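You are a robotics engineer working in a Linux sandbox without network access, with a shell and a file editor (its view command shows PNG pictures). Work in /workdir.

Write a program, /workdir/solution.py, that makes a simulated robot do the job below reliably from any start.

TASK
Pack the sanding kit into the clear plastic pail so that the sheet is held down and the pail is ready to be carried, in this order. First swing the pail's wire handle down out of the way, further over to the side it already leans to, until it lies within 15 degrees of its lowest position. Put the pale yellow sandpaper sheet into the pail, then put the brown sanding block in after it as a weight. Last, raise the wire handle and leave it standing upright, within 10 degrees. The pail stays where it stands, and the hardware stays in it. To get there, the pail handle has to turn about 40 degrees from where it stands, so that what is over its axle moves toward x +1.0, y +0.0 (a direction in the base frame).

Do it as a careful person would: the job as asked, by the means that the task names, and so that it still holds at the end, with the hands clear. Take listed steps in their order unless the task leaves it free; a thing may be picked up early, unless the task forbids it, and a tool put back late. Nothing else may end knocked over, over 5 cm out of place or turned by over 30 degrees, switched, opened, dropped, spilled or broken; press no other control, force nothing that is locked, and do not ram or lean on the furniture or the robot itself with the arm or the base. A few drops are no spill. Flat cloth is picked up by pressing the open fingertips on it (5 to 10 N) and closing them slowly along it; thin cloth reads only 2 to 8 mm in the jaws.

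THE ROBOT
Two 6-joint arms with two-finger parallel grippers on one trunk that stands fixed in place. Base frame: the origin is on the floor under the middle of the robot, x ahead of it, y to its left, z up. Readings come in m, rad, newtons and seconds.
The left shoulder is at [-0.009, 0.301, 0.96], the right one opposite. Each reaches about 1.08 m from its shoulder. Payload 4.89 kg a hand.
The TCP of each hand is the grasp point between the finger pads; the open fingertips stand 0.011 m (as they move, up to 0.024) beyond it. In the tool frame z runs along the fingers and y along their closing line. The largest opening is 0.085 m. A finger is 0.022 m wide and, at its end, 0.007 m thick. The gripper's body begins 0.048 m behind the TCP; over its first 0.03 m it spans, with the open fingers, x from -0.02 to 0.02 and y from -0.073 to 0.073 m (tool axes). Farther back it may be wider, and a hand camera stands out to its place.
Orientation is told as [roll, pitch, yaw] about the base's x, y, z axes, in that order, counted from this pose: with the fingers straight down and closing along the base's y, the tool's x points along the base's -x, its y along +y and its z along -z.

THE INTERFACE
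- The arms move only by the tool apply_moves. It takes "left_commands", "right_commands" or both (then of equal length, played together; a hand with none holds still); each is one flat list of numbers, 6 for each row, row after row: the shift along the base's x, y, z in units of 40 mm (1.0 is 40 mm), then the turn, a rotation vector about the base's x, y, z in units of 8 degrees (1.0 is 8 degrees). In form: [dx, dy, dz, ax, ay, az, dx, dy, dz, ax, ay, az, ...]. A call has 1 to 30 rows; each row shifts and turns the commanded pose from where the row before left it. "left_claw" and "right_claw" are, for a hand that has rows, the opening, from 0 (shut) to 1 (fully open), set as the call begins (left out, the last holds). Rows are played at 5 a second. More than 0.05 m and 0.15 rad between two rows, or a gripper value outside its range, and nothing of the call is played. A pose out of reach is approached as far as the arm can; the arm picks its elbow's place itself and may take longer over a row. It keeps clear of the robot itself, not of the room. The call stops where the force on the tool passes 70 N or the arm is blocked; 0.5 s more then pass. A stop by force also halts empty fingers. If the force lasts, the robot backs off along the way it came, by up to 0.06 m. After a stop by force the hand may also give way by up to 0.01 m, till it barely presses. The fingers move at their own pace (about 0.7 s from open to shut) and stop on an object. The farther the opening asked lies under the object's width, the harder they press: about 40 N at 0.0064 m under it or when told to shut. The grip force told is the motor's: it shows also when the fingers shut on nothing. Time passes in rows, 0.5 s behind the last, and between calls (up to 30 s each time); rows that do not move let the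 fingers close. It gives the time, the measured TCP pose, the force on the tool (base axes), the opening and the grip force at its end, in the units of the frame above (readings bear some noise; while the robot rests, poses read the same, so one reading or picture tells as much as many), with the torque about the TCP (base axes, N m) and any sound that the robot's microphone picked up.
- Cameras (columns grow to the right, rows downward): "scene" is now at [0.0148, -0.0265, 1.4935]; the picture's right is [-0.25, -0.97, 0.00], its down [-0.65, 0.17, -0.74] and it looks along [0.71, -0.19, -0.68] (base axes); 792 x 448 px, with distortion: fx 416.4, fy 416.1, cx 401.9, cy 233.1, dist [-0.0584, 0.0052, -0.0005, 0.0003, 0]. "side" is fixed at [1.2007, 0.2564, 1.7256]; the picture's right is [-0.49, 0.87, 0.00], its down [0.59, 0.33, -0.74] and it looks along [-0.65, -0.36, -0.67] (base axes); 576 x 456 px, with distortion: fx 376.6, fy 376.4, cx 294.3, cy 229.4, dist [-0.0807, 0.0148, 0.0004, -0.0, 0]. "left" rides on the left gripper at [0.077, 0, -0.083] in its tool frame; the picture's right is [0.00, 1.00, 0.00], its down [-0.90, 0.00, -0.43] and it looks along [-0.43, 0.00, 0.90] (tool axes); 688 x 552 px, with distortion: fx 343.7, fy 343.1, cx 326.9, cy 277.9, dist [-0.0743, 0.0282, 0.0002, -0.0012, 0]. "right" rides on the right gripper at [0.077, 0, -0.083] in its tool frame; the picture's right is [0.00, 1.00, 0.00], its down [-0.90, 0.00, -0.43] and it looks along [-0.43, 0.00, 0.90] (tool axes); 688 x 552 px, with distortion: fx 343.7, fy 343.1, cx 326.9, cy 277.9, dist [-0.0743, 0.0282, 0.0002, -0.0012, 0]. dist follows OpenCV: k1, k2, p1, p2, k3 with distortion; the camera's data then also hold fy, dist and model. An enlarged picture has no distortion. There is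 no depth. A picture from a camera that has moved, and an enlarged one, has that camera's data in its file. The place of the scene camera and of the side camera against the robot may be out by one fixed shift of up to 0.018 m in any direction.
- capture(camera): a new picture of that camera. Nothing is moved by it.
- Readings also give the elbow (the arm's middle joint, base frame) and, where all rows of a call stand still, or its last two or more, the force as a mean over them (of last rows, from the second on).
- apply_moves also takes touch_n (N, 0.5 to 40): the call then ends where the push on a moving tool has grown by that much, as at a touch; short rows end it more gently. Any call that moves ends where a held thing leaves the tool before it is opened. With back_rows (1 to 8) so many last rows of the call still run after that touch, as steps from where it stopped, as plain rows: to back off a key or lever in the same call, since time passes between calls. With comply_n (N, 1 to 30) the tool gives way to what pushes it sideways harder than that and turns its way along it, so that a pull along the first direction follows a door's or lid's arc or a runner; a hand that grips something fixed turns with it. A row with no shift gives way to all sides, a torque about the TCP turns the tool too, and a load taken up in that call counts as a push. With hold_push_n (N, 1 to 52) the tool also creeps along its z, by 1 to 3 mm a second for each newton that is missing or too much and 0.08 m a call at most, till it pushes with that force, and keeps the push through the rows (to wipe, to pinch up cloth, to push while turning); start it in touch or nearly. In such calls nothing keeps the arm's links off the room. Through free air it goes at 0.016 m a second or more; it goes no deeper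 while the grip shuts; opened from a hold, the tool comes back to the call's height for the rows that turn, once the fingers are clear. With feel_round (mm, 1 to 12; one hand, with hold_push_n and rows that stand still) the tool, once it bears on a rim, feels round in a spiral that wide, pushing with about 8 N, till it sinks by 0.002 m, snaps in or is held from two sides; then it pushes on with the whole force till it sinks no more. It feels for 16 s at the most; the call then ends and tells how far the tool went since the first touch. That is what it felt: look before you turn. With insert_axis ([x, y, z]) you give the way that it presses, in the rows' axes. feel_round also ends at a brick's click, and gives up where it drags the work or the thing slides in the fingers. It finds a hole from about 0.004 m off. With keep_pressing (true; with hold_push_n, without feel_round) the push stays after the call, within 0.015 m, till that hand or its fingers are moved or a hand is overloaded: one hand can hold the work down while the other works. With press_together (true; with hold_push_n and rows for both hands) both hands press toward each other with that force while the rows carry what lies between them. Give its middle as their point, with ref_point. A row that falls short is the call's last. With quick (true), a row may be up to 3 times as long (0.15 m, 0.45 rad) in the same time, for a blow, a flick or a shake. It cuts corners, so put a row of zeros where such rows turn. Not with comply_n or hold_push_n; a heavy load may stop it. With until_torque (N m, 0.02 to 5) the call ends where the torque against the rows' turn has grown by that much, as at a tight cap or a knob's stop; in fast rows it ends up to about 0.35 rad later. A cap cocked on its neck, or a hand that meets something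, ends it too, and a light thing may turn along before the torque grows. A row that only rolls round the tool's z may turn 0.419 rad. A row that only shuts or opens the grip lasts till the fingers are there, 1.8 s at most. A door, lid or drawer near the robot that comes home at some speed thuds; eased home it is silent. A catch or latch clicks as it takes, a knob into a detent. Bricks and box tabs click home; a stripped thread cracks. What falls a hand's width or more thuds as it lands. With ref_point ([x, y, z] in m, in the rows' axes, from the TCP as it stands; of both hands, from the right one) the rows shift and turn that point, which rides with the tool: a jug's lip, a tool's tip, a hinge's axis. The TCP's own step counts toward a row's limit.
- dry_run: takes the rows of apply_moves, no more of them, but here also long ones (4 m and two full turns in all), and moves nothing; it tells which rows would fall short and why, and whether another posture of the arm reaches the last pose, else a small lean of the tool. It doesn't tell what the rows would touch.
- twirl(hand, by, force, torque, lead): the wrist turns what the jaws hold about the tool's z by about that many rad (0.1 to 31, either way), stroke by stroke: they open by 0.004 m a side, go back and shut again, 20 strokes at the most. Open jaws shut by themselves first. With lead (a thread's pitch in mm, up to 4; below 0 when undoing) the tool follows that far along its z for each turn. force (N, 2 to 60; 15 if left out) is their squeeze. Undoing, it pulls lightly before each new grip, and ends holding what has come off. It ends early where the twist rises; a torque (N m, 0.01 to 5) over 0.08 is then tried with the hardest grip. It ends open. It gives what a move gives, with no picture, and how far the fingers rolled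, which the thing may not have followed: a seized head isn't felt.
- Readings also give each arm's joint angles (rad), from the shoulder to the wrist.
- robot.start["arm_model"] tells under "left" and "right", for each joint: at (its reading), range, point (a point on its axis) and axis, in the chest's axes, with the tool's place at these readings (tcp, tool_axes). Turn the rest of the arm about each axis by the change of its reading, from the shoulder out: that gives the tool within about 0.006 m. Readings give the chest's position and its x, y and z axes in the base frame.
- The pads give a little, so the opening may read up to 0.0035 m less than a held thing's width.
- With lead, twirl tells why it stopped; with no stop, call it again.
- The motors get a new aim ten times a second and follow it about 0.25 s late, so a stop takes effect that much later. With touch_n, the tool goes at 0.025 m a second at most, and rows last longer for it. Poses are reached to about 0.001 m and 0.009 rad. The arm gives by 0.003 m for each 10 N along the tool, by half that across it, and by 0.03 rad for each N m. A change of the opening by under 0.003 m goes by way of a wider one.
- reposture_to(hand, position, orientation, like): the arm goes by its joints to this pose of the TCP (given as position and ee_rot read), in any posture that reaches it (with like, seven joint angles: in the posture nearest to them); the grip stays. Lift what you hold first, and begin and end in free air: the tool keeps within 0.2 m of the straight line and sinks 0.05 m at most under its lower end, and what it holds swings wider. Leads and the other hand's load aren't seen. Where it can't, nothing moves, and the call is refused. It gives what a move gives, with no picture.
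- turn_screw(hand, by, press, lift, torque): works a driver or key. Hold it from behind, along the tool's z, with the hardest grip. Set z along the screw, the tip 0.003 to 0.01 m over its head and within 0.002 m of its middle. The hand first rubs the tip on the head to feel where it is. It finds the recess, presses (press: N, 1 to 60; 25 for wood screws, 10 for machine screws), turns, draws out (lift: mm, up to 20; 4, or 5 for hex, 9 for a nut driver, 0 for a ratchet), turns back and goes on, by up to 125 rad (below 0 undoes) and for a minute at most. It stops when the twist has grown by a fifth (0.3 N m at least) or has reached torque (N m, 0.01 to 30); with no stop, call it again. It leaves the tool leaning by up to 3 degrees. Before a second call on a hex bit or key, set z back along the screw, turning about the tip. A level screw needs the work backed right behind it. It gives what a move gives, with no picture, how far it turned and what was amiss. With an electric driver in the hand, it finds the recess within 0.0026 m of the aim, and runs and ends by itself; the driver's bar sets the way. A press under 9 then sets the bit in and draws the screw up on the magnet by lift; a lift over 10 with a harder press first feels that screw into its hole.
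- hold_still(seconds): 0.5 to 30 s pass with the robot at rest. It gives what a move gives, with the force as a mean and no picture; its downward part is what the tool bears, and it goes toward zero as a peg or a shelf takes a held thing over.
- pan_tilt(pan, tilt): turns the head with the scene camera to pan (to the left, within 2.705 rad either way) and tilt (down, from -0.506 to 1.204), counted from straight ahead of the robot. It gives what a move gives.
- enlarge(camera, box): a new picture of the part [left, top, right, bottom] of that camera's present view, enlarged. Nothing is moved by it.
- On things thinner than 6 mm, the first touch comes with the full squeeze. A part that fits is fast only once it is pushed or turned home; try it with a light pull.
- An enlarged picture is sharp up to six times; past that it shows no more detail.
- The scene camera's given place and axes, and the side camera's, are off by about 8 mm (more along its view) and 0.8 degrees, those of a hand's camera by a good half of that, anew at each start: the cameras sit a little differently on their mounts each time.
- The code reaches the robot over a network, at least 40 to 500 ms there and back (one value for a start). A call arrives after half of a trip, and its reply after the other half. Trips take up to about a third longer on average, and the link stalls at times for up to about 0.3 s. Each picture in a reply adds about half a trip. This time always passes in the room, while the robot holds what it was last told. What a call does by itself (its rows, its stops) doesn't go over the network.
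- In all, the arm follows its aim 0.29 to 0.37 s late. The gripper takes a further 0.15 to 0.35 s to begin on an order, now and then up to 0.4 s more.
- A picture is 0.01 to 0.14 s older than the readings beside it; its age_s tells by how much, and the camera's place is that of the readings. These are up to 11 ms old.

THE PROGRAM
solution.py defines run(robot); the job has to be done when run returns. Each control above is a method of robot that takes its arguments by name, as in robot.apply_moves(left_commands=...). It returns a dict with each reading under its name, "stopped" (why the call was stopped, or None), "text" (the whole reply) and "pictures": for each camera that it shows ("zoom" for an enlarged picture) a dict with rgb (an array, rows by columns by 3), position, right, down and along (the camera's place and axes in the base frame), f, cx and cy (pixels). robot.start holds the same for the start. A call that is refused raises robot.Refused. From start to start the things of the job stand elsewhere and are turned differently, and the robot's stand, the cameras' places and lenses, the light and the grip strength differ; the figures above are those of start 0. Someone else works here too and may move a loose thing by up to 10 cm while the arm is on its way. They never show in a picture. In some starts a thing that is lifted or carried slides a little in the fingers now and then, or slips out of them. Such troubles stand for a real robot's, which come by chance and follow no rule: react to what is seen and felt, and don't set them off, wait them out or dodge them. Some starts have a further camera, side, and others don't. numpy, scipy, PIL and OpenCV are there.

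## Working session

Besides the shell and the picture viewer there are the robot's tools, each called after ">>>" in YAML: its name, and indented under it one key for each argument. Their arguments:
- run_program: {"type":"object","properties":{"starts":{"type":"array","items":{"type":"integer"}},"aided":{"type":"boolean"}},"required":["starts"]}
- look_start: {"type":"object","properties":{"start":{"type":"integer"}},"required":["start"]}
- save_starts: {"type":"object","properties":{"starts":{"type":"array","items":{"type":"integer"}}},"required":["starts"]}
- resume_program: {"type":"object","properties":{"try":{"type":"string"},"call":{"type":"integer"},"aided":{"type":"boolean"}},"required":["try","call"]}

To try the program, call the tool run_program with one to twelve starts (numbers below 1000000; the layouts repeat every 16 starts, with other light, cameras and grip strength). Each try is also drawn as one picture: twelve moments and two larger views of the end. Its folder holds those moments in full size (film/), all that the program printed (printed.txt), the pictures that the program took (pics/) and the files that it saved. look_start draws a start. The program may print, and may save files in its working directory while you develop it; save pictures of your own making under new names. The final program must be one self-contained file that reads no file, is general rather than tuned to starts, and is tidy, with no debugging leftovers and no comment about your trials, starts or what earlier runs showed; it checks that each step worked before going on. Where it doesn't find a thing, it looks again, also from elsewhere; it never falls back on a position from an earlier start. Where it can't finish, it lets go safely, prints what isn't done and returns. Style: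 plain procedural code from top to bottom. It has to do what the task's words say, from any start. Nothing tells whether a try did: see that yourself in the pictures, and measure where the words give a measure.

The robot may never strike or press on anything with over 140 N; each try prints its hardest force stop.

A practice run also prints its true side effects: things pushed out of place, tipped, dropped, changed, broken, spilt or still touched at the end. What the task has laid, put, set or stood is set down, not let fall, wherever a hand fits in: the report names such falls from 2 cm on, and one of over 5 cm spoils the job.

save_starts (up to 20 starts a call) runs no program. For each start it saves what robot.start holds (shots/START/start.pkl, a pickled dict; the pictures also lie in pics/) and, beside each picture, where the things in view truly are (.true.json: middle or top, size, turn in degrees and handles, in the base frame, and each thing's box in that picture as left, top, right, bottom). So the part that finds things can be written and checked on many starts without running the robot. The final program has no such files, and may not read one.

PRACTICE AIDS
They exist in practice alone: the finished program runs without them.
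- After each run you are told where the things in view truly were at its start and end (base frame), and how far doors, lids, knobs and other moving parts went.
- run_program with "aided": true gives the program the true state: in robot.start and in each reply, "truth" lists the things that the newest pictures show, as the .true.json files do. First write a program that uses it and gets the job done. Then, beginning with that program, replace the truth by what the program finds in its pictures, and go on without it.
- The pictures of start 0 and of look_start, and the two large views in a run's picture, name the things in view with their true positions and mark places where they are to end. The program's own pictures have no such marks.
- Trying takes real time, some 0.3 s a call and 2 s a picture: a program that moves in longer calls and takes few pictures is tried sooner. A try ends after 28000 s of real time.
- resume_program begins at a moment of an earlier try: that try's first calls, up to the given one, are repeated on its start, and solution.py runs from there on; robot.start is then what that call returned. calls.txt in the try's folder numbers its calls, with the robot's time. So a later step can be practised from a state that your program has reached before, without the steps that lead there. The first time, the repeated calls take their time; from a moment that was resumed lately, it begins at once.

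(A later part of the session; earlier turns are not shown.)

>>> run_program:
  starts: [7,9,11,15]
  aided: true

```text
start 7: the program ran to its end; ended at 393 s after 229 calls; force stops 0; side effects: none; picture: runs/010_start7/film.png
truly, at the start (base frame, m): pail handle middle [0.642, -0.247, 1.203], turned to 35.0 degrees (shut -80.0, open 80.0); sandpaper sheet middle [0.94, 0.02, 0.9]; clear pail middle [0.57, -0.245, 1.012], turned 88.0 degrees; sanding block middle [0.71, 0.127, 0.915], turned -24.0 degrees
truly, at the end (base frame, m): pail handle middle [0.696, -0.251, 1.122], turned to 80.0 degrees (shut -80.0, open 80.0); sandpaper sheet middle [0.939, 0.025, 0.909]; clear pail middle [0.572, -0.246, 1.012], turned 88.0 degrees; sanding block middle [0.71, 0.127, 0.915], turned -24.0 degrees; number 2 battery pack middle [0.475, -0.535, 0.925], turned 95.0 degrees; number 3 battery pack middle [0.57, -0.445, 0.925], turned -170.0 degrees; water pump pliers middle [0.574, -0.624, 0.908], turned 170.0 degrees; number 1 battery pack middle [0.65, -0.535, 0.925], turned 172.0 degrees; impact driver direction switch middle [0.536, -0.786, 0.931], slid to 0.0 (shut -0.005, open 0.005); impact driver middle [0.518, -0.806, 0.933], turned -22.0 degrees
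truly, parts that move: pail handle turns from -80 (shut) to 80 (open) degrees: 35 at the start, 35 to 80 on the way, 80 at the end; tape measure lock slides from 0 (shut) to 10 (open) mm: 0 at the start, 0 to 0 on the way, 0 at the end; tape measure hook slides from 0 (shut) to 1000 (open) mm: -0 at the start, -0 to -0 on the way, -0 at the end; impact driver direction switch slides from -5 (shut) to 5 (open) mm: 0 at the start, 0 to 0 on the way, 0 at the end
Trying the sheet again: the left hand did not arrive: it fell short
Trying the sheet again: it is not where it was
Trying the sheet again: it is not where it was
Trying the sheet again: it is not where it was
Trying the sheet again: it is not where it was
Trying the sheet again: it is not where it was
Stopping: the sheet could not be put in place.
Not done: put the sheet in; put the block on it; raise the handle.

start 9: the program ran to its end; ended at 218 s after 93 calls; force stops 0; side effects: none; picture: runs/010_start9/film.png
truly, at the start (base frame, m): pail handle middle [0.592, -0.147, 1.203], turned to 35.0 degrees (shut -80.0, open 80.0); sandpaper sheet middle [0.89, 0.12, 0.9]; clear pail middle [0.52, -0.145, 1.012], turned 88.0 degrees; sanding block middle [0.543, 0.169, 0.915], turned -14.0 degrees
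truly, at the end (base frame, m): pail handle middle [0.525, -0.144, 1.226], turned to -0.1 degrees (shut -80.0, open 80.0); sandpaper sheet middle [0.522, -0.127, 0.913]; clear pail middle [0.525, -0.144, 1.012], turned 88.0 degrees; sanding block middle [0.535, -0.125, 0.928], turned 90.0 degrees; impact driver direction switch middle [0.487, -0.685, 0.931], slid to 0.0 (shut -0.005, open 0.005); impact driver chuck middle [0.545, -0.674, 0.93], turned to 0.0 degrees (shut 0.0, open 360.0); impact driver middle [0.468, -0.706, 0.933], turned -22.0 degrees; impact driver trigger middle [0.495, -0.71, 0.932], slid to -0.0 (shut 0.0, open 0.008); water pump pliers middle [0.524, -0.524, 0.908], turned 170.0 degrees; number 2 battery pack middle [0.425, -0.435, 0.925], turned 95.0 degrees; number 1 battery pack middle [0.6, -0.435, 0.925], turned 172.0 degrees
truly, parts that move: pail handle turns from -80 (shut) to 80 (open) degrees: 35 at the start, -0.4 to 80 on the way, -0.1 at the end; tape measure lock slides from 0 (shut) to 10 (open) mm: 0 at the start, 0 to 0 on the way, 0 at the end; tape measure hook slides from 0 (shut) to 1000 (open) mm: -0 at the start, -0 to -0 on the way, -0 at the end; impact driver direction switch slides from -5 (shut) to 5 (open) mm: 0 at the start, 0 to 0 on the way, 0 at the end; impact driver chuck turns from 0 (shut) to 360 (open) degrees: 0 at the start, 0 to 0 on the way, 0 at the end; impact driver trigger slides from 0 (shut) to 8 (open) mm: -0 at the start, -0 to -0 on the way, -0 at the end; cordless drill chuck turns from 0 (shut) to 360 (open) degrees: 0 at the start, 0 to 0 on the way, 0 at the end
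The kit is packed and the handle stands upright.

start 11: the program ran to its end; ended at 226 s after 108 calls; force stops 0; side effects: none; picture: runs/010_start11/film.png
truly, at the start (base frame, m): pail handle middle [0.592, -0.197, 1.203], turned to 35.0 degrees (shut -80.0, open 80.0); sandpaper sheet middle [0.89, 0.07, 0.9]; clear pail middle [0.52, -0.195, 1.012], turned 88.0 degrees; sanding block middle [0.643, 0.114, 0.915], turned 13.0 degrees; angle bracket middle [0.488, -0.254, 0.934], turned 110.0 degrees; number 3 battery pack middle [0.52, -0.395, 0.925], turned -170.0 degrees
truly, at the end (base frame, m): pail handle middle [0.646, -0.2, 1.122], turned to 80.0 degrees (shut -80.0, open 80.0); sandpaper sheet middle [0.542, -0.202, 0.926]; clear pail middle [0.522, -0.195, 1.012], turned 88.0 degrees; sanding block middle [0.643, 0.116, 0.915], turned 13.0 degrees; number 2 battery pack middle [0.425, -0.485, 0.925], turned 95.0 degrees; water pump pliers middle [0.524, -0.574, 0.908], turned 170.0 degrees; number 1 battery pack middle [0.6, -0.485, 0.925], turned 172.0 degrees; impact driver direction switch middle [0.486, -0.736, 0.931], slid to 0.0 (shut -0.005, open 0.005); impact driver chuck middle [0.545, -0.724, 0.93], turned to 0.0 degrees (shut 0.0, open 360.0); impact driver middle [0.468, -0.756, 0.933], turned -22.0 degrees; impact driver trigger middle [0.495, -0.76, 0.932], slid to -0.0 (shut 0.0, open 0.008); number 3 battery pack middle [0.52, -0.395, 0.925], turned -170.0 degrees
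truly, parts that move: pail handle turns from -80 (shut) to 80 (open) degrees: 35 at the start, 35 to 80 on the way, 80 at the end; tape measure lock slides from 0 (shut) to 10 (open) mm: 0 at the start, 0 to 0 on the way, 0 at the end; impact driver direction switch slides from -5 (shut) to 5 (open) mm: 0 at the start, 0 to 0 on the way, 0 at the end; impact driver chuck turns from 0 (shut) to 360 (open) degrees: 0 at the start, 0 to 0 on the way, 0 at the end; impact driver trigger slides from 0 (shut) to 8 (open) mm: -0 at the start, -0 to -0 on the way, -0 at the end; cordless drill chuck turns from 0 (shut) to 360 (open) degrees: 0 at the start, 0 to 0 on the way, 0 at the end
Trying the sheet again: the pail is not in sight
Trying the block again: the pail is not in sight
Stopping: the left hand did not arrive: stopped in row 11 (left hand): the held thing left the tool; the commanded pose is now the measured one.
Not done: put the block on it; raise the handle.

start 15: the program ran to its end; ended at 213 s after 93 calls; force stops 0; side effects: none; picture: runs/010_start15/film.png
truly, at the start (base frame, m): pail handle middle [0.592, -0.147, 1.203], turned to 35.0 degrees (shut -80.0, open 80.0); sandpaper sheet middle [0.89, 0.12, 0.9]; clear pail middle [0.52, -0.145, 1.012], turned 88.0 degrees; sanding block middle [0.659, 0.239, 0.915], turned 138.0 degrees; angle bracket middle [0.488, -0.204, 0.934], turned 110.0 degrees
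truly, at the end (base frame, m): pail handle middle [0.526, -0.144, 1.226], turned to 0.8 degrees (shut -80.0, open 80.0); sandpaper sheet middle [0.524, -0.125, 0.913]; clear pail middle [0.524, -0.144, 1.012], turned 88.0 degrees; sanding block middle [0.532, -0.125, 0.926], turned 89.0 degrees; impact driver direction switch middle [0.487, -0.685, 0.931], slid to 0.0 (shut -0.005, open 0.005); impact driver chuck middle [0.545, -0.674, 0.93], turned to 0.0 degrees (shut 0.0, open 360.0); impact driver middle [0.468, -0.706, 0.933], turned -22.0 degrees; impact driver trigger middle [0.495, -0.71, 0.932], slid to -0.0 (shut 0.0, open 0.008); water pump pliers middle [0.524, -0.524, 0.908], turned 170.0 degrees; number 2 battery pack middle [0.425, -0.435, 0.925], turned 95.0 degrees; number 1 battery pack middle [0.6, -0.435, 0.925], turned 172.0 degrees
truly, parts that move: pail handle turns from -80 (shut) to 80 (open) degrees: 35 at the start, 0.8 to 80 on the way, 0.8 at the end; tape measure lock slides from 0 (shut) to 10 (open) mm: 0 at the start, 0 to 0 on the way, 0 at the end; tape measure hook slides from 0 (shut) to 1000 (open) mm: -0 at the start, -0 to -0 on the way, -0 at the end; impact driver direction switch slides from -5 (shut) to 5 (open) mm: 0 at the start, 0 to 0 on the way, 0 at the end; impact driver chuck turns from 0 (shut) to 360 (open) degrees: 0 at the start, 0 to 0 on the way, 0 at the end; impact driver trigger slides from 0 (shut) to 8 (open) mm: -0 at the start, -0 to -0 on the way, -0 at the end; cordless drill chuck turns from 0 (shut) to 360 (open) degrees: 0 at the start, 0 to 0 on the way, 0 at the end
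The kit is packed and the handle stands upright.
```

```bash
cd /workdir && sed -n '/close_in/,$p' runs/010_start7/log.txt | cut -c1-260 | head -48; echo ......; sed -n '/put_in/,$p' runs/010_start11/log.txt | grep -v "look_around" | cut -c1-250 | head -80
```

```text
 32 t57.3 l move<close_in n18 {'t_claw': 0.56} p[0.8732, 0.1294, 1.193] r[-0.7, 23.4, 117.9] F[-0.7, 0.4, -0.9] o0.0485 g0  
    look 15 left close_in<pick_sheet {'pail hand': ([0.696, -0.251, 1.122], 80.0), 'sandpaper': ([0.94, 0.02, 0.9], None), 'clear pai': ([0.572, -0.246, 1.012], 88.0), 'sanding b': ([0.71, 0.127, 0.915], -24.0)}
      see_sheet {'centre': [0.939, 0.02, 0.901], 'yaw': 117.897, 'length': 0.142, 'width': 0.113, 'fill': 0.949, 'score': 0.949}
 34 t60.6 l move<close_in n7 {'t_claw': 0.56} p[0.9298, 0.0378, 0.9542] r[-0.6, 22.1, 117.7] F[0.8, 0.3, 0.2] o0.0485 g0  
    look 16 left close_in<pick_sheet {'pail hand': ([0.696, -0.251, 1.122], 80.0), 'sandpaper': ([0.94, 0.02, 0.9], None), 'clear pai': ([0.572, -0.246, 1.012], 88.0), 'sanding b': ([0.71, 0.127, 0.915], -24.0)}
      see_sheet {'centre': [0.938, 0.021, 0.901], 'yaw': 118.073, 'length': 0.142, 'width': 0.112, 'fill': 0.768, 'score': 0.768}
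 36 t62.2 l move<pick_sheet n2  p[0.935, 0.026, 0.9301] r[0.2, 20.2, 118.1] F[0.4, 0.5, -0.8] o0.0485 g0  
 37 t63.6 l feel<pick_sheet n6 {'ouch_n': 4} p[0.9347, 0.026, 0.9246] r[0.2, 20.2, 118.0] F[0.0, -0.5, 1.1] o0.0485 g0 TOUCH 
 38 t65.3 l set_opening<pick_sheet n2 {'push_n': 7, 't_claw': 0.42} p[0.9358, 0.0253, 0.9259] r[0.0, 20.1, 118.1] F[0.6, -0.7, 8.0] o0.0360 g1  
 39 t67.0 l set_opening<pick_sheet n2 {'push_n': 7, 't_claw': 0.28} p[0.936, 0.025, 0.9269] r[0.1, 20.0, 118.0] F[-1.0, 0.5, 8.1] o0.0239 g1  
 40 t69.0 l set_opening<pick_sheet n2 {'push_n': 7, 't_claw': 0.14} p[0.9361, 0.0251, 0.9272] r[0.0, 20.0, 118.4] F[-1.4, -0.4, 7.5] o0.0118 g2  
 41 t74.9 l set_opening<pick_sheet n2 {'push_n': 7, 't_claw': 0.0} p[0.9358, 0.0254, 0.927] r[0.0, 20.0, 118.3] F[0.0, 0.1, 8.0] o0.0030 g7  
 42 t76.0 l set_opening<pick_sheet n2 {'t_claw': 0.0} p[0.9358, 0.0254, 0.927] r[0.0, 20.0, 118.3] F[-0.6, 1.0, 7.5] o0.0030 g7  
 43 t78.8 l move<carry n3  p[0.926, 0.0419, 0.9606] r[0.0, 19.9, 117.8] F[-0.7, -0.6, -0.9] o0.0015 g41  
 44 t79.8 l move<carry n1  p[0.9266, 0.0429, 0.9679] r[0.0, 19.9, 118.3] F[-0.9, -0.2, 0.3] o0.0015 g41  
 45 t84.2 l move<carry n17  p[0.5728, -0.2271, 1.2504] r[-5.1, 21.2, 87.3] F[0.1, 0.1, 0.1] o0.0015 g40  
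    look 17 left put_in<pack {'pail hand': ([0.696, -0.251, 1.122], 80.0), 'sandpaper': ([0.577, -0.237, 1.224], None), 'clear pai': ([0.572, -0.246, 1.012], 88.0), 'sanding b': ([0.71, 0.127, 0.915], -24.0)}
      see_pail {'centre': [0.586, -0.265, 0.901], 'axle': 177.0, 'score': 0.473}
 47 t87.2 l move<carry n19  p[0.5763, -0.2315, 1.2476] r[-10.1, 15.7, 70.7] F[0.1, -1.1, -0.2] o0.0015 g41  
PRINT Trying the sheet again: the left hand did not arrive: it fell short
 48 t90.5 l move<let_go n13  p[0.8641, 0.1308, 1.2107] r[-2.6, 23.5, 118.0] F[0.2, 0.5, 0.5] o0.0015 g41  
 49 t93.4 l move<let_go n11  p[0.9273, 0.0398, 0.9605] r[-0.1, 20.1, 118.4] F[0.5, 0.2, 0.9] o0.0015 g41  
 50 t96.4 l feel<let_go n12 {'ouch_n': 4} p[0.9344, 0.0293, 0.9273] r[-0.1, 20.0, 117.8] F[0.3, -0.5, 1.6] o0.0015 g41 TOUCH 
 51 t97.9 l set_opening<let_go n2 {'t_claw': 0.18} p[0.9333, 0.03, 0.9272] r[-0.1, 20.0, 117.8] F[0.4, -1.3, 1.8] o0.0156 g0  
 52 t101.2 l move<let_go n13  p[0.858, 0.1367, 1.2219] r[-2.9, 23.8, 117.9] F[0.8, 0.1, -1.2] o0.0156 g0  
 53 t106.8 l move<park n24  p[0.4888, 0.5685, 1.321] r[-0.2, -0.4, -0.1] F[0.4, 0.4, 0.0] o0.0156 g0  
 54 t109.5 l look_around<search n10 {'t_claw': 1.0} p[0.4509, 0.2006, 1.346] r[0.4, -14.8, 0.3] F[0.7, 0.4, 0.1] o0.0854 g0  
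    look 18 left look_around<search {'pail hand': ([0.696, -0.251, 1.122], 80.0), 'sandpaper': ([0.939, 0.025, 0.909], None), 'clear pai': ([0.572, -0.246, 1.012], 88.0), 'sanding b': ([0.71, 0.127, 0.915], -24.0)}
    look 19 right look_around<search {'pail hand': ([0.696, -0.251, 1.122], 80.0), 'sandpaper': ([0.939, 0.025, 0.909], None), 'clear pai': ([0.572, -0.246, 1.012], 88.0), 'sanding b': ([0.71, 0.127, 0.915], -24.0)}
 57 t112.5 l look_around<search n5 {'t_claw': 1.0} p[0.5576, 0.2799, 1.3444] r[-0.6, 17.9, -0.1] F[0.7, -0.4, -0.2] o0.0854 g0  
    look 20 left look_around<search {'pail hand': ([0.696, -0.251, 1.122], 80.0), 'sandpaper': ([0.939, 0.025, 0.909], None), 'clear pai': ([0.572, -0.246, 1.012], 88.0), 'sanding b': ([0.71, 0.127, 0.915], -24.0)}
    look 21 right look_around<search {'pail hand': ([0.696, -0.251, 1.122], 80.0), 'sandpaper': ([0.939, 0.025, 0.909], None), 'clear pai': ([0.572, -0.246, 1.012], 88.0), 'sanding b': ([0.71, 0.127, 0.915], -24.0)}
 60 t116.7 l look_around<search n11 {'t_claw': 1.0} p[0.5518, 0.3206, 1.3436] r[0.5, -4.5, -60.2] F[-0.3, 0.2, 0.7] o0.0854 g0  
    look 22 left look_around<search {'pail hand': ([0.696, -0.251, 1.122], 80.0), 'sandpaper': ([0.939, 0.025, 0.909], None), 'clear pai': ([0.572, -0.246, 1.012], 88.0), 'sanding b': ([0.71, 0.127, 0.915], -24.0)}
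    look 23 right look_around<search {'pail hand': ([0.696, -0.251, 1.122], 80.0), 'sandpaper': ([0.939, 0.025, 0.909], None), 'clear pai': ([0.572, -0.246, 1.012], 88.0), 'sanding b': ([0.71, 0.127, 0.915], -24.0)}
 63 t121.6 l look_around<search n18 {'t_claw': 1.0} p[0.5588, 0.1608, 1.3457] r[-0.1, 14.8, 60.1] F[-0.4, 0.0, 0.4] o0.0854 g0  
    look 24 left look_around<search {'pail hand': ([0.696, -0.251, 1.122], 80.0), 'sandpaper': ([0.939, 0.025, 0.909], None), 'clear pai': ([0.572, -0.246, 1.012], 88.0), 'sanding b': ([0.71, 0.127, 0.915], -24.0)}
    look 25 right look_around<search {'pail hand': ([0.696, -0.251, 1.122], 80.0), 'sandpaper': ([0.939, 0.025, 0.909], None), 'clear pai': ([0.572, -0.246, 1.012], 88.0), 'sanding b': ([0.71, 0.127, 0.915], -24.0)}
      agreed_on {'centre': [0.946, 0.026, 0.901], 'yaw': 110.674, 'length': 0.146, 'width': 0.088, 'fill': 0.856, 'score': 7.409}
 66 t128.5 r move<park n12  p[0.4899, -0.5714, 1.3208] r[0.1, 0.1, 0.0] F[0.7, 0.5, -0.1] o0.0846 g0  
 67 t133.8 l move<close_in n22 {'t_claw': 0.66} p[0.8872, 0.1603, 1.1848] r[1.3, -27.4, -69.4] F[-0.7, 0.5, -0.7] o0.0558 g0  
    look 26 left close_in<pick_sheet {'pail hand': ([0.696, -0.251, 1.122], 80.0), 'sandpaper': ([0.939, 0.025, 0.909], None), 'clear pai': ([0.572, -0.246, 1.012], 88.0), 'sanding b': ([0.71, 0.127, 0.915], -24.0)}
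      see_sheet {'centre': [0.941, 0.013, 0.901], 'yaw': 117.699, 'length': 0.16, 'width': 0.087, 'fill': 0.816, 'score': 0.816}
 69 t136.3 l move<close_in n7 {'t_claw': 0.66} p[0.9294, 0.0312, 0.9526] r[-0.1, -22.2, -62.1] F[-0.1, 0.2, 0.1] o0.0558 g0  
    look 27 left close_in<pick_sheet {'pail hand': ([0.696, -0.251, 1.122], 80.0), 'sandpaper': ([0.939, 0.025, 0.909], None), 'clear pai': ([0.572, -0.246, 1.012], 88.0), 'sanding b': ([0.71, 0.127, 0.915], -24.0)}
      see_sheet None
 71 t138.7 l move<close_in n7 {'t_claw': 0.66} p[0.8719, 0.1261, 1.1905] r[1.8, -24.3, -62.2] F[-0.5, 1.1, -0.3] o0.0558 g0  
    look 28 left close_in<pick_sheet {'pail hand': ([0.696, -0.251, 1.122], 80.0), 'sandpaper': ([0.939, 0.025, 0.909], None), 'clear pai': ([0.572, -0.246, 1.012], 88.0), 'sanding b': ([0.71, 0.127, 0.915], -24.0)}
......
    look 17 left put_in<pack {'pail hand': ([0.646, -0.2, 1.122], 80.0), 'sandpaper': ([0.522, -0.186, 1.225], None), 'clear pai': ([0.522, -0.195, 1.012], 88.0), 'sanding b': ([0.643, 0.114, 0.915], 13.0)}
      see_pail {'centre': [0.538, -0.213, 0.9], 'axle': -2.0, 'score': 0.509}
 46 t89.5 l move<carry n16  p[0.5557, -0.2129, 1.2504] r[-19.2, -1.1, -1.8] F[0.4, 0.1, 0.2] o0.0018 g7  
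    look 18 left put_in<pack {'pail hand': ([0.646, -0.2, 1.122], 80.0), 'sandpaper': ([0.557, -0.22, 1.226], None), 'clear pai': ([0.522, -0.195, 1.012], 88.0), 'sanding b': ([0.643, 0.114, 0.915], 13.0)}
      see_pail {'centre': [0.537, -0.26, 0.9], 'axle': -91.0, 'score': 0.215}
PRINT Trying the sheet again: the pail is not in sight
 48 t95.4 l move<let_go n19  p[0.8202, 0.1177, 1.2242] r[-7.9, 13.1, 116.3] F[0.3, 0.4, 1.0] o0.0018 g7  
 49 t98.3 l move<let_go n11  p[0.8884, 0.0743, 0.9662] r[-0.8, 4.9, 116.7] F[-0.3, -1.2, -0.1] o0.0018 g7  
 50 t101.5 l feel<let_go n13 {'ouch_n': 4} p[0.8925, 0.0722, 0.9257] r[0.0, 4.2, 116.3] F[-0.1, 0.2, 1.3] o0.0018 g7 TOUCH 
 51 t103.1 l set_opening<let_go n2 {'t_claw': 0.19} p[0.8925, 0.0732, 0.926] r[0.0, 4.2, 116.3] F[0.0, 0.4, -0.4] o0.0156 g0  
 52 t106.5 l move<let_go n13  p[0.8236, 0.1171, 1.2196] r[-7.9, 13.0, 116.5] F[0.2, -0.3, 0.1] o0.0156 g0  
 53 t111.9 l move<park n23  p[0.488, 0.5685, 1.3202] r[-0.1, -0.1, 0.0] F[-0.2, -0.6, -0.3] o0.0156 g0  
      agreed_on {'centre': [0.896, 0.064, 0.9], 'yaw': 116.565, 'length': 0.156, 'width': 0.08, 'fill': 0.852, 'score': 8.193}
 66 t132.9 r move<park n12  p[0.4888, -0.5702, 1.3205] r[0.3, -0.2, 0.0] F[-0.1, -0.5, -0.3] o0.0852 g0  
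 67 t137.7 l move<close_in n20 {'t_claw': 0.66} p[0.8307, 0.1157, 1.21] r[6.5, -14.0, -63.6] F[-0.7, -0.2, 0.0] o0.0564 g0  
    look 27 left close_in<pick_sheet {'pail hand': ([0.646, -0.2, 1.122], 80.0), 'sandpaper': ([0.889, 0.07, 0.906], None), 'clear pai': ([0.522, -0.195, 1.012], 88.0), 'sanding b': ([0.643, 0.114, 0.915], 13.0)}
      see_sheet {'centre': [0.892, 0.065, 0.9], 'yaw': 116.565, 'length': 0.149, 'width': 0.083, 'fill': 0.876, 'score': 0.876}
 69 t140.2 l move<close_in n7 {'t_claw': 0.66} p[0.8894, 0.0687, 0.9559] r[0.5, -4.5, -63.1] F[0.1, 0.3, 1.2] o0.0564 g0  
    look 28 left close_in<pick_sheet {'pail hand': ([0.646, -0.2, 1.122], 80.0), 'sandpaper': ([0.889, 0.07, 0.906], None), 'clear pai': ([0.522, -0.195, 1.012], 88.0), 'sanding b': ([0.643, 0.114, 0.915], 13.0)}
      see_sheet {'centre': [0.894, 0.063, 0.9], 'yaw': 117.408, 'length': 0.157, 'width': 0.08, 'fill': 0.867, 'score': 0.867}
 71 t141.8 l move<pick_sheet n2  p[0.8929, 0.064, 0.9303] r[0.1, -6.0, -63.1] F[-0.2, 0.1, -0.4] o0.0564 g0  
 72 t143.3 l feel<pick_sheet n6 {'ouch_n': 4} p[0.8928, 0.0645, 0.9214] r[0.0, -6.0, -62.6] F[0.9, 0.2, 1.2] o0.0564 g1 TOUCH 
 73 t145.1 l set_opening<pick_sheet n2 {'push_n': 7, 't_claw': 0.52} p[0.8925, 0.0645, 0.9236] r[0.0, -6.1, -62.5] F[0.3, -1.1, 6.9] o0.0435 g2  
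 74 t147.1 l set_opening<pick_sheet n2 {'push_n': 7, 't_claw': 0.38} p[0.8928, 0.0642, 0.925] r[-0.1, -6.1, -62.5] F[-1.4, 0.3, 7.0] o0.0323 g1  
 75 t148.9 l set_opening<pick_sheet n2 {'push_n': 7, 't_claw': 0.24} p[0.8926, 0.0642, 0.926] r[-0.1, -6.3, -62.5] F[-1.7, -1.6, 7.7] o0.0189 g1  
 76 t150.4 l set_opening<pick_sheet n2 {'push_n': 7, 't_claw': 0.09} p[0.8925, 0.0642, 0.9261] r[0.0, -6.4, -62.5] F[-0.2, -0.2, 7.6] o0.0073 g1  
 77 t152.0 l set_opening<pick_sheet n2 {'push_n': 7, 't_claw': 0.0} p[0.8926, 0.0642, 0.9258] r[0.2, -6.5, -62.5] F[-0.5, 0.1, 7.7] o0.0015 g15  
 78 t153.2 l set_opening<pick_sheet n2 {'t_claw': 0.0} p[0.8926, 0.0642, 0.9258] r[0.2, -6.5, -62.5] F[-0.6, 0.3, 6.8] o0.0015 g15  
 79 t154.6 l move<carry n3  p[0.8899, 0.0711, 0.9647] r[0.0, -6.4, -62.5] F[0.2, -0.2, -0.3] o0.0015 g15  
 80 t155.5 l move<carry n1  p[0.8894, 0.07, 0.9707] r[0.9, -6.9, -62.6] F[-0.3, -0.6, -0.8] o0.0015 g14  
 81 t159.9 l move<carry n18  p[0.5547, -0.2064, 1.2506] r[-18.1, -0.3, -2.2] F[-0.3, 0.1, 0.4] o0.0015 g15  
    look 29 left put_in<pack {'pail hand': ([0.646, -0.2, 1.122], 80.0), 'sandpaper': ([0.548, -0.208, 1.239], None), 'clear pai': ([0.522, -0.195, 1.012], 88.0), 'sanding b': ([0.643, 0.114, 0.915], 13.0)}
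      see_pail {'centre': [0.538, -0.196, 0.9], 'axle': -92.5, 'score': 0.388}
 83 t165.1 l move<carry n16  p[0.5309, -0.1773, 1.2509] r[-0.3, 14.7, 87.4] F[-1.2, -0.3, -0.2] o0.0015 g15  
    look 30 left put_in<pack {'pail hand': ([0.646, -0.2, 1.122], 80.0), 'sandpaper': ([0.529, -0.187, 1.241], None), 'clear pai': ([0.522, -0.195, 1.012], 88.0), 'sanding b': ([0.643, 0.114, 0.915], 13.0)}
      see_pail {'centre': [0.537, -0.213, 0.9], 'axle': -182.5, 'score': 0.514}
 85 t170.4 l move<carry n16  p[0.5555, -0.2066, 1.2504] r[-18.1, -0.5, -2.4] F[-0.6, 0.1, -0.9] o0.0015 g15  
 86 t173.4 l move<carry n11  p[0.555, -0.2059, 1.0129] r[-0.1, -0.1, -2.4] F[-1.1, 0.5, 0.6] o0.0015 g15  
 87 t178.6 l feel<put_in n18 {'ouch_n': 3} p[0.5554, -0.2056, 0.9422] r[0.4, 0.0, -2.4] F[-1.9, 1.0, 0.7] o0.0015 g15  
 88 t181.5 l set_opening<put_in n2 {'t_claw': 0.65} p[0.5549, -0.2056, 0.9424] r[0.4, 0.0, -2.4] F[-0.2, -0.4, 0.4] o0.0551 g0  
 89 t184.3 l move<put_in n10  p[0.555, -0.2057, 1.1598] r[-4.5, 0.7, -2.8] F[0.2, -0.1, -0.2] o0.0551 g0  
    look 31 left put_in<pack {'pail hand': ([0.646, -0.2, 1.122], 80.0), 'sandpaper': ([0.542, -0.202, 0.926], None), 'clear pai': ([0.522, -0.195, 1.012], 88.0), 'sanding b': ([0.643, 0.114, 0.915], 13.0)}
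 91 t186.2 l move<put_in n4  p[0.5556, -0.2068, 1.2503] r[-18.0, -0.7, -2.4] F[0.1, -0.3, -0.5] o0.0551 g0  
    look 32 left put_in<pack {'pail hand': ([0.646, -0.2, 1.122], 80.0), 'sandpaper': ([0.542, -0.202, 0.926], None), 'clear pai': ([0.522, -0.195, 1.012], 88.0), 'sanding b': ([0.643, 0.114, 0.915], 13.0)}
      agreed_on {'centre': [0.553, -0.202, 0.9], 'yaw': 174.644, 'length': 0.161, 'width': 0.059, 'fill': 0.795, 'score': 3.973}
      agreed_on {'centre': [0.643, 0.114, 0.9], 'yaw': 12.724, 'length': 0.11, 'width': 0.062, 'fill': 0.974, 'size': [0.11, 0.062, 0.03], 'score': 10.802}
 93 t193.0 l move<close_in n9 {'t_claw': 1.0} p[0.6419, 0.1163, 1.2436] r[-0.5, 0.0, 12.7] F[0.3, 0.4, 0.6] o0.0854 g0  
    look 33 left close_in<pick_block {'pail hand': ([0.646, -0.2, 1.122], 80.0), 'sandpaper': ([0.542, -0.202, 0.926], None), 'clear pai': ([0.522, -0.195, 1.012], 88.0), 'sanding b': ([0.643, 0.114, 0.915], 13.0)}
      see_block {'centre': [0.643, 0.116, 0.9], 'yaw': 12.995, 'length': 0.11, 'width': 0.064, 'fill': 0.987, 'size': [0.11, 0.062, 0.03], 'score': 0.953}
 95 t195.8 l move<close_in n8 {'t_claw': 1.0} p[0.6429, 0.1138, 0.9625] r[0.3, 0.2, 12.7] F[-0.1, -0.5, 0.8] o0.0854 g0  
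    look 34 left close_in<pick_block {'pail hand': ([0.646, -0.2, 1.122], 80.0), 'sandpaper': ([0.542, -0.202, 0.926], None), 'clear pai': ([0.522, -0.195, 1.012], 88.0), 'sanding b': ([0.643, 0.114, 0.915], 13.0)}
      see_block {'centre': [0.642, 0.115, 0.9], 'yaw': 12.724, 'length': 0.107, 'width': 0.061, 'fill': 0.997, 'size': [0.11, 0.062, 0.03], 'score': 0.938}
 97 t197.1 l move<pick_block n1  p[0.6428, 0.1149, 0.9636] r[-0.3, -0.2, 13.2] F[0.1, 0.3, 0.2] o0.0854 g0  
 98 t200.1 l feel<pick_block n11 {'ouch_n': 5} p[0.6417, 0.1152, 0.9221] r[0.3, 0.2, 12.7] F[0.1, -0.5, 0.0] o0.0854 g0  
 99 t201.9 l set_opening<pick_block n2 {'t_claw': 0.59} p[0.6417, 0.1152, 0.9225] r[0.3, 0.2, 12.7] F[0.7, 0.2, 1.2] o0.0620 g24  
100 t203.2 l move<carry n3  p[0.6429, 0.1162, 0.9784] r[0.2, 0.1, 12.7] F[0.2, -0.7, -1.0] o0.0620 g24  
101 t208.1 l move<carry n16  p[0.5558, -0.207, 1.2498] r[-18.4, -1.1, -2.5] F[0.4, 0.2, -1.3] o0.0620 g24  
    look 35 left put_in<pack {'pail hand': ([0.646, -0.2, 1.122], 80.0), 'sandpaper': ([0.542, -0.202, 0.926], None), 'clear pai': ([0.522, -0.195, 1.012], 88.0), 'sanding b': ([0.557, -0.213, 1.232], -3.0)}
      see_pail {'centre': [0.552, -0.26, 0.9], 'axle': -102.5, 'score': 0.195}
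PRINT Trying the block again: the pail is not in sight
103 t212.1 l move<let_go n10  p[0.6415, 0.116, 1.2431] r[-0.2, 0.1, 12.7] F[0.7, 0.5, -0.5] o0.0620 g24  
104 t215.2 l move<let_go n11  p[0.6437, 0.1137, 0.9924] r[-0.2, 0.1, 12.7] F[-0.6, 0.0, -0.2] o0.0506 g0 stopped in row 11 (left hand): the held thing left the tool; the commanded pose is now the measured one 
time: 215.2
left_position: [0.6437, 0.1137, 0.9924]
left_ee_rot: [-0.004, 0.002, 0.222]
left_wrist_force: [-0.6, 0.0, -0.2]
left_moment: [-0.01, -0.05, 0.02]
left_opening: 0.0506
left_gripper_force: 0.1
left_joint angles: [0.278, 0.414, 0.0, 1.456, 1.868, 1.567, 0.497]
left_elbow: [0.2216, 0.3684, 1.348]
right_position: [0.4887, -0.57, 1.3207]
right_ee_rot: [0.002, -0.004, -0.002]
right_wrist_force: [-0.5, 0.0, -0.7]
right_moment: [0.0, 0.0, -0.03]
right_opening: 0.0852
right_gripper_force: 0.1
right_joint angles: [-0.637, -0.038, 0.0, 1.138, 1.101, 1.567, -0.637]
right_elbow: [0.0523, -0.4048, 1.3859]
left joints allow a turn about the tool's z of: [3.491, -2.443]
```

```bash
cd /workdir; ls; ls runs; cat mk.sh; wc -l src/*; cat src/a_head.py src/b_motion.py src/c_camera.py
```

```text
dev
m.png
m_scene0.png
m_scene1.png
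mk.sh
pics
runs
shots
show_truth.py
solution.py
src
start0
002_start0
003_start0
004_start0
005_start0
006_start0
007_start0
008_start1
008_start3
009_start0
009_start10
009_start2
009_start4
009_start5
009_start8
010_start11
010_start15
010_start7
010_start9
#!/bin/sh
cd /workdir
cat src/a_head.py src/b_motion.py src/c_camera.py src/d_find.py src/e_task.py "$@" > solution.py
python -c "import ast;ast.parse(open('solution.py').read())"
   41 src/a_head.py
  146 src/b_motion.py
  108 src/c_camera.py
  149 src/d_find.py
  339 src/e_task.py
  783 total
"""Pack the sanding kit into the pail: handle down, sheet in, block on it, handle up.

Lengths are in m and angles in degrees. A pose is [x, y, z, roll, pitch, yaw]; a hand's
camera sits on the side opposite to its yaw, and a positive pitch leans the hand that way.
"""
import itertools

import cv2
import numpy as np
from scipy.optimize import least_squares
from scipy.spatial.transform import Rotation

# The pail. Heights count from the bench; half sizes are along and across the handle's axle.
RIM, FLOOR, RIM_HEIGHT = np.array([0.124, 0.1065]), np.array([0.102, 0.085]), 0.2235
AXLE_HEIGHT, HANDLE_RADIUS, HANDLE_LOWEST = 0.200, 0.147, 80.0
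SLEEVE_LENGTH, SLEEVE_WIDTH = 0.082, 0.012
OVER_RIM, OVER_HANDLE = 0.35, 0.42

# The things to pack, and the mixes of log red, green and blue that tell them from the bench.
BLOCK = (0.11, 0.062, 0.03)
YELLOWNESS, BROWNNESS = np.float32([-2.3, 3.3, -1.0]), np.float32([1.0, -1.3, 0.3])

# The robot. The hand's outline is in tool axes: fingertips, knuckles, camera, box and wrist.
SIDE = {"left": 1, "right": -1}
FULL_OPENING = 0.085
ARM_SPAN, ARM_OFFSET, WRIST_LINK, TOOL_LENGTH = 0.809, 0.127, 0.100, 0.242
WRIST_TURN = 165.0
HAND_OUTLINE = np.array([[x, side * y, z] for side in (-1, 1) for x, y, z in (
    (-0.011, 0.052, 0.01), (0.011, 0.052, 0.01), (-0.02, 0.073, -0.05), (0.02, 0.073, -0.05),
    (0.098, 0.025, -0.076), (0.098, 0.025, -0.112), (-0.055, 0.03, -0.11),
    (-0.045, 0.045, -0.19), (0.045, 0.045, -0.19))])
FINGERS_DOWN = np.diag([-1.0, 1.0, -1.0])
UP = np.array([0.0, 0.0, 1.0])

LOOKOUT_SHIFTS = ((0.0, 0.0), (0.14, -0.02), (-0.08, 0.1))
ATTEMPTS = 6
state = {}


class Trouble(Exception):
    """A step did not go as planned."""


# ---------------------------------------------------------------- poses and reach

def heading(angle):
    return np.array([np.cos(np.radians(angle)), np.sin(np.radians(angle)), 0.0])


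def bearing(vector):
    return np.degrees(np.arctan2(vector[1], vector[0]))


def wrap(angle, period=360.0):
    return (angle + period / 2) % period - period / 2


def apart(first, second):
    """The distance between two points as seen from above."""
    return np.hypot(first[0] - second[0], first[1] - second[1])


def at_height(point, height):
    """The point that lies so high above the bench, over or under the given one."""
    return np.array([point[0], point[1], state["bench"] + height])


def pose_at_height(pose, height):
    return np.r_[at_height(pose, height), pose[3:]]


def tool_axes(pose):
    return Rotation.from_euler("xyz", pose[3:], degrees=True).as_matrix() @ FINGERS_DOWN


def backed_off(pose, distance):
    return np.r_[pose[:3] - distance * tool_axes(pose)[:, 2], pose[3:]]


def tip_length(opening):
    """How far the fingertips stand beyond the TCP at this opening."""
    return 0.024 - 0.013 * (max(opening, 0) / FULL_OPENING) ** 2.3


def arm_bearing(hand, point):
    """The direction in which the arm lies when its wrist is over the point."""
    out = np.asarray(point[:2]) - state["shoulder"][hand][:2]
    return bearing(out) + SIDE[hand] * np.degrees(np.arcsin(min(1.0, ARM_OFFSET / np.linalg.norm(out))))


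def wrist_yaw(hand, point, yaw):
    """The same yaw, counted from the middle of the wrist's range."""
    middle = arm_bearing(hand, point)
    return middle + wrap(yaw - middle)


def in_reach(hand, pose):
    fingers = tool_axes(pose)[:, 2]
    wrist = pose[:3] - TOOL_LENGTH * fingers
    direction = arm_bearing(hand, wrist)
    link = np.cross(fingers, heading(direction + 90))
    forearm_end = wrist - WRIST_LINK * link / np.linalg.norm(link)
    span = np.sum((forearm_end - state["shoulder"][hand]) ** 2) - ARM_OFFSET ** 2
    return span <= ARM_SPAN ** 2 and abs(wrap(pose[5] - direction)) <= WRIST_TURN


def reaching(hand, pose, back=0.0):
    """The pose, backed off from its point and leaning outward no more than the arm's length asks for."""
    yaw = wrist_yaw(hand, pose, pose[5])
    out = heading(bearing(pose[:3] - state["shoulder"][hand]) - yaw)
    for lean in range(60):
        leaning = backed_off(np.r_[pose[:3], pose[3] + lean * out[1], pose[4] - lean * out[0], yaw], back)
        if in_reach(hand, leaning):
            return leaning
    raise Trouble("a place is out of the %s arm's reach" % hand)


# ---------------------------------------------------------------- moving

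def pose_of(hand):
    point = np.array(state["reading"][hand + "_position"], float)
    roll, pitch, yaw = np.degrees(state["reading"][hand + "_ee_rot"])
    return np.r_[point, roll, pitch, wrist_yaw(hand, point, yaw)]


def opening_of(hand):
    return state["reading"][hand + "_opening"]


def rows_through(poses, step):
    """The rows that lead from the first pose through all the others."""
    rows = []
    for start, end in zip(poses, poses[1:]):
        change = end - start
        count = int(max(np.linalg.norm(change[:3]) / step, np.abs(change[3:]).sum() / 8)) + 1
        for i in range(count):
            before, after = start + change * i / count, start + change * (i + 1) / count
            turn = Rotation.from_matrix(tool_axes(after) @ tool_axes(before).T).as_rotvec(degrees=True)
            rows.append(np.r_[change[:3] / count / 0.04, turn / 8])
    return rows


def play(robot, rows, opening=None, **options):
    """Play each hand's rows together; tell why they were stopped, if they were."""
    count = max(len(own) for own in rows.values())
    for first in range(0, count, 30):
        call = dict(options)
        for hand, own in rows.items():
            padded = own + [np.zeros(6)] * (count - len(own))
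            call[hand + "_commands"] = np.ravel(padded[first:first + 30]).tolist()
            if opening is not None:
                call[hand + "_claw"] = float(np.clip(opening / FULL_OPENING, 0, 1))
        try:
            state["reading"] = robot.apply_moves(**call)
        except robot.Refused as refusal:
            raise Trouble("a move was refused: %s" % refusal)
        if state["reading"]["stopped"]:
            return state["reading"]["stopped"]
    return None


def move(robot, hand, *poses, step=0.04, opening=None, within=0.006):
    """Go through the poses in free air and make sure that the hand arrives."""
    for way in (poses, poses[-1:]):
        stopped = play(robot, {hand: rows_through([pose_of(hand), *way], step)}, opening)
        miss = np.linalg.norm(pose_of(hand)[:3] - poses[-1][:3])
        if stopped or miss > 0.02:
            raise Trouble("the %s hand did not arrive: %s" % (hand, stopped or "it fell short"))
        if miss < within:
            return


def feel(robot, hand, pose, force):
    """Go slowly toward the pose, till the tool meets that force."""
    play(robot, {hand: rows_through([pose_of(hand), pose], 0.004)}, touch_n=force)


def set_opening(robot, hand, opening, **options):
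    play(robot, {hand: [np.zeros(6)] * 2}, opening, **options)
    return opening_of(hand)


def park(robot, hand):
    """Lift the hand over the height of the handle and draw it aside."""
    aside = at_height(state["shoulder"][hand] + [0.43, 0.15 * SIDE[hand], 0], OVER_HANDLE)
    if apart(pose_of(hand), aside) > 0.02:
        move(robot, hand, reaching(hand, pose_at_height(pose_of(hand), OVER_HANDLE)), np.r_[aside, 0, 0, 0])

# ---------------------------------------------------------------- cameras

def camera_axes(picture):
    return np.c_[picture["right"], picture["down"], picture["along"]]


def project(picture, points):
    """Pixel columns and rows of the points; far outside the picture for points not in view."""
    local = (points - picture["position"]) @ camera_axes(picture)
    x, y = np.moveaxis(local[..., :2] / np.maximum(local[..., 2:], 1e-3), -1, 0)
    k1, k2, p1, p2, k3 = picture["dist"]
    r2 = np.minimum(x * x + y * y, 2.5)
    gain = 1 + r2 * (k1 + r2 * (k2 + r2 * k3))
    column = picture["cx"] + picture["f"] * (x * gain + 2 * p1 * x * y + p2 * (r2 + 2 * x * x))
    row = picture["cy"] + picture["fy"] * (y * gain + 2 * p2 * x * y + p1 * (r2 + 2 * y * y))
    return np.where(r2 < 2.5, column, -1e3).astype(np.float32), np.where(r2 < 2.5, row, -1e3).astype(np.float32)


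def sight_lines(picture, pixels):
    """Unit directions, in the camera's axes, of these pixels."""
    matrix = np.array([[picture["f"], 0, picture["cx"]], [0, picture["fy"], picture["cy"]], [0, 0, 1.0]])
    flat = cv2.undistortPoints(np.asarray(pixels, float).reshape(-1, 1, 2), matrix, np.asarray(picture["dist"], float))
    lines = np.c_[flat.reshape(-1, 2), np.ones(len(flat))]
    return lines / np.linalg.norm(lines, axis=1, keepdims=True)


def free_of_fingers(picture, pose, opening):
    """The pixels of a hand's picture that its own gripper does not cover."""
    height, width = picture["rgb"].shape[:2]
    pixels = np.stack(np.meshgrid(np.arange(0, width, 4), np.arange(0, height, 4)), -1)
    axes = tool_axes(pose)
    lines = sight_lines(picture, pixels) @ camera_axes(picture).T @ axes
    eye = (picture["position"] - pose[:3]) @ axes
    covered = np.zeros(len(lines), bool)
    for face in (-0.013, 0.013):
        hit = eye + lines * ((face - eye[0]) / np.minimum(lines[:, :1], -1e-3))
        beside, ahead = np.abs(hit[:, 1]) - opening / 2, hit[:, 2] - tip_length(opening)
        covered |= (ahead < 0.003) & (beside > -0.003) & (beside < 0.016 - 1.5 * ahead) | (hit[:, 2] < -0.04)
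    free = (~covered).reshape(pixels.shape[:2]).astype(np.uint8)
    return cv2.resize(free, (width, height), interpolation=cv2.INTER_NEAREST)


def remounted(picture, mount):
    """The picture's data with its camera turned and shifted on its mount."""
    axes = camera_axes(picture)
    turned = axes @ Rotation.from_rotvec(mount[:3]).as_matrix()
    return dict(picture, position=picture["position"] + axes @ mount[3:],
                right=turned[:, 0], down=turned[:, 1], along=turned[:, 2])


def look(robot, hand):
    """A new picture from a hand's camera, corrected for the way it sits on its mount."""
    picture = remounted(robot.capture(camera=hand)["pictures"][hand], state["mount"][hand])
    return dict(picture, free=free_of_fingers(picture, pose_of(hand), opening_of(hand)))


def matched_features(pictures):
    """For each pair of pictures, the sight lines to the features that both show."""
    sift = cv2.SIFT_create(1500, contrastThreshold=0.012, enable_precise_upscale=True)
    features = {}
    for index, picture in enumerate(pictures):
        points, looks = sift.detectAndCompute(cv2.cvtColor(picture["rgb"], cv2.COLOR_RGB2GRAY), picture["free"])
        if len(points) >= 10:
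            features[index] = sight_lines(picture, [p.pt for p in points]), np.sqrt(looks / looks.sum(1, keepdims=True))
    if len(features) < 2:
        raise Trouble("a hand's camera shows too little")
    pairs = []
    for i, j in itertools.combinations(features, 2):
        nearest = cv2.BFMatcher().knnMatch(features[i][1], features[j][1], k=2)
        clear = [best for best, second in nearest if best.distance < 0.75 * second.distance]
        pairs.append((i, j, features[i][0][[m.queryIdx for m in clear]], features[j][0][[m.trainIdx for m in clear]]))
    return pairs


def crossings(pictures, pairs, mount):
    """By how many pixels the matched sight lines miss each other, and where they cross."""
    pictures = [remounted(picture, mount) for picture in pictures]
    misses, points = [], []
    for i, j, first, second in pairs:
        first, second = first @ camera_axes(pictures[i]).T, second @ camera_axes(pictures[j]).T
        base = pictures[j]["position"] - pictures[i]["position"]
        normal, plane_1, plane_2 = np.cross(first, second), np.cross(base, first), np.cross(base, second)
        misses.append(normal @ base * pictures[i]["f"] / np.sqrt((plane_1 ** 2 + plane_2 ** 2).sum(1)))
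        depth = (plane_2 * normal).sum(1) / (normal ** 2).sum(1)
        points.append(pictures[i]["position"] + depth[:, None] * first)
    return np.concatenate(misses), np.concatenate(points)


def calibrate(pictures):
    """The mount that makes one camera's pictures agree, and the points that they show."""
    pairs = matched_features(pictures)
    mount, spread = np.zeros(6), np.array([0.008] * 3 + [0.005] * 3)
    for gate in (15.0, 4.0, 1.5):
        kept = np.abs(crossings(pictures, pairs, mount)[0]) < gate
        mount = least_squares(lambda m: np.r_[crossings(pictures, pairs, m)[0][kept], 0.4 * m / spread],
                              mount, x_scale=spread, loss="soft_l1", f_scale=gate / 4).x
    misses, points = crossings(pictures, pairs, mount)
    return mount, points[np.abs(misses) < 0.7]


def bench_height(points):
    """The height of the level, over the floor, on which the points spread widest, or None."""
    def cells(height):
        return len(np.unique(np.round(points[np.abs(points[:, 2] - height) < 0.003, :2] / 0.03), axis=0))
    height = max(np.arange(0.5, 1.1, 0.002), key=cells)
    return np.median(points[np.abs(points[:, 2] - height) < 0.005, 2]) if cells(height) >= 8 else None
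```

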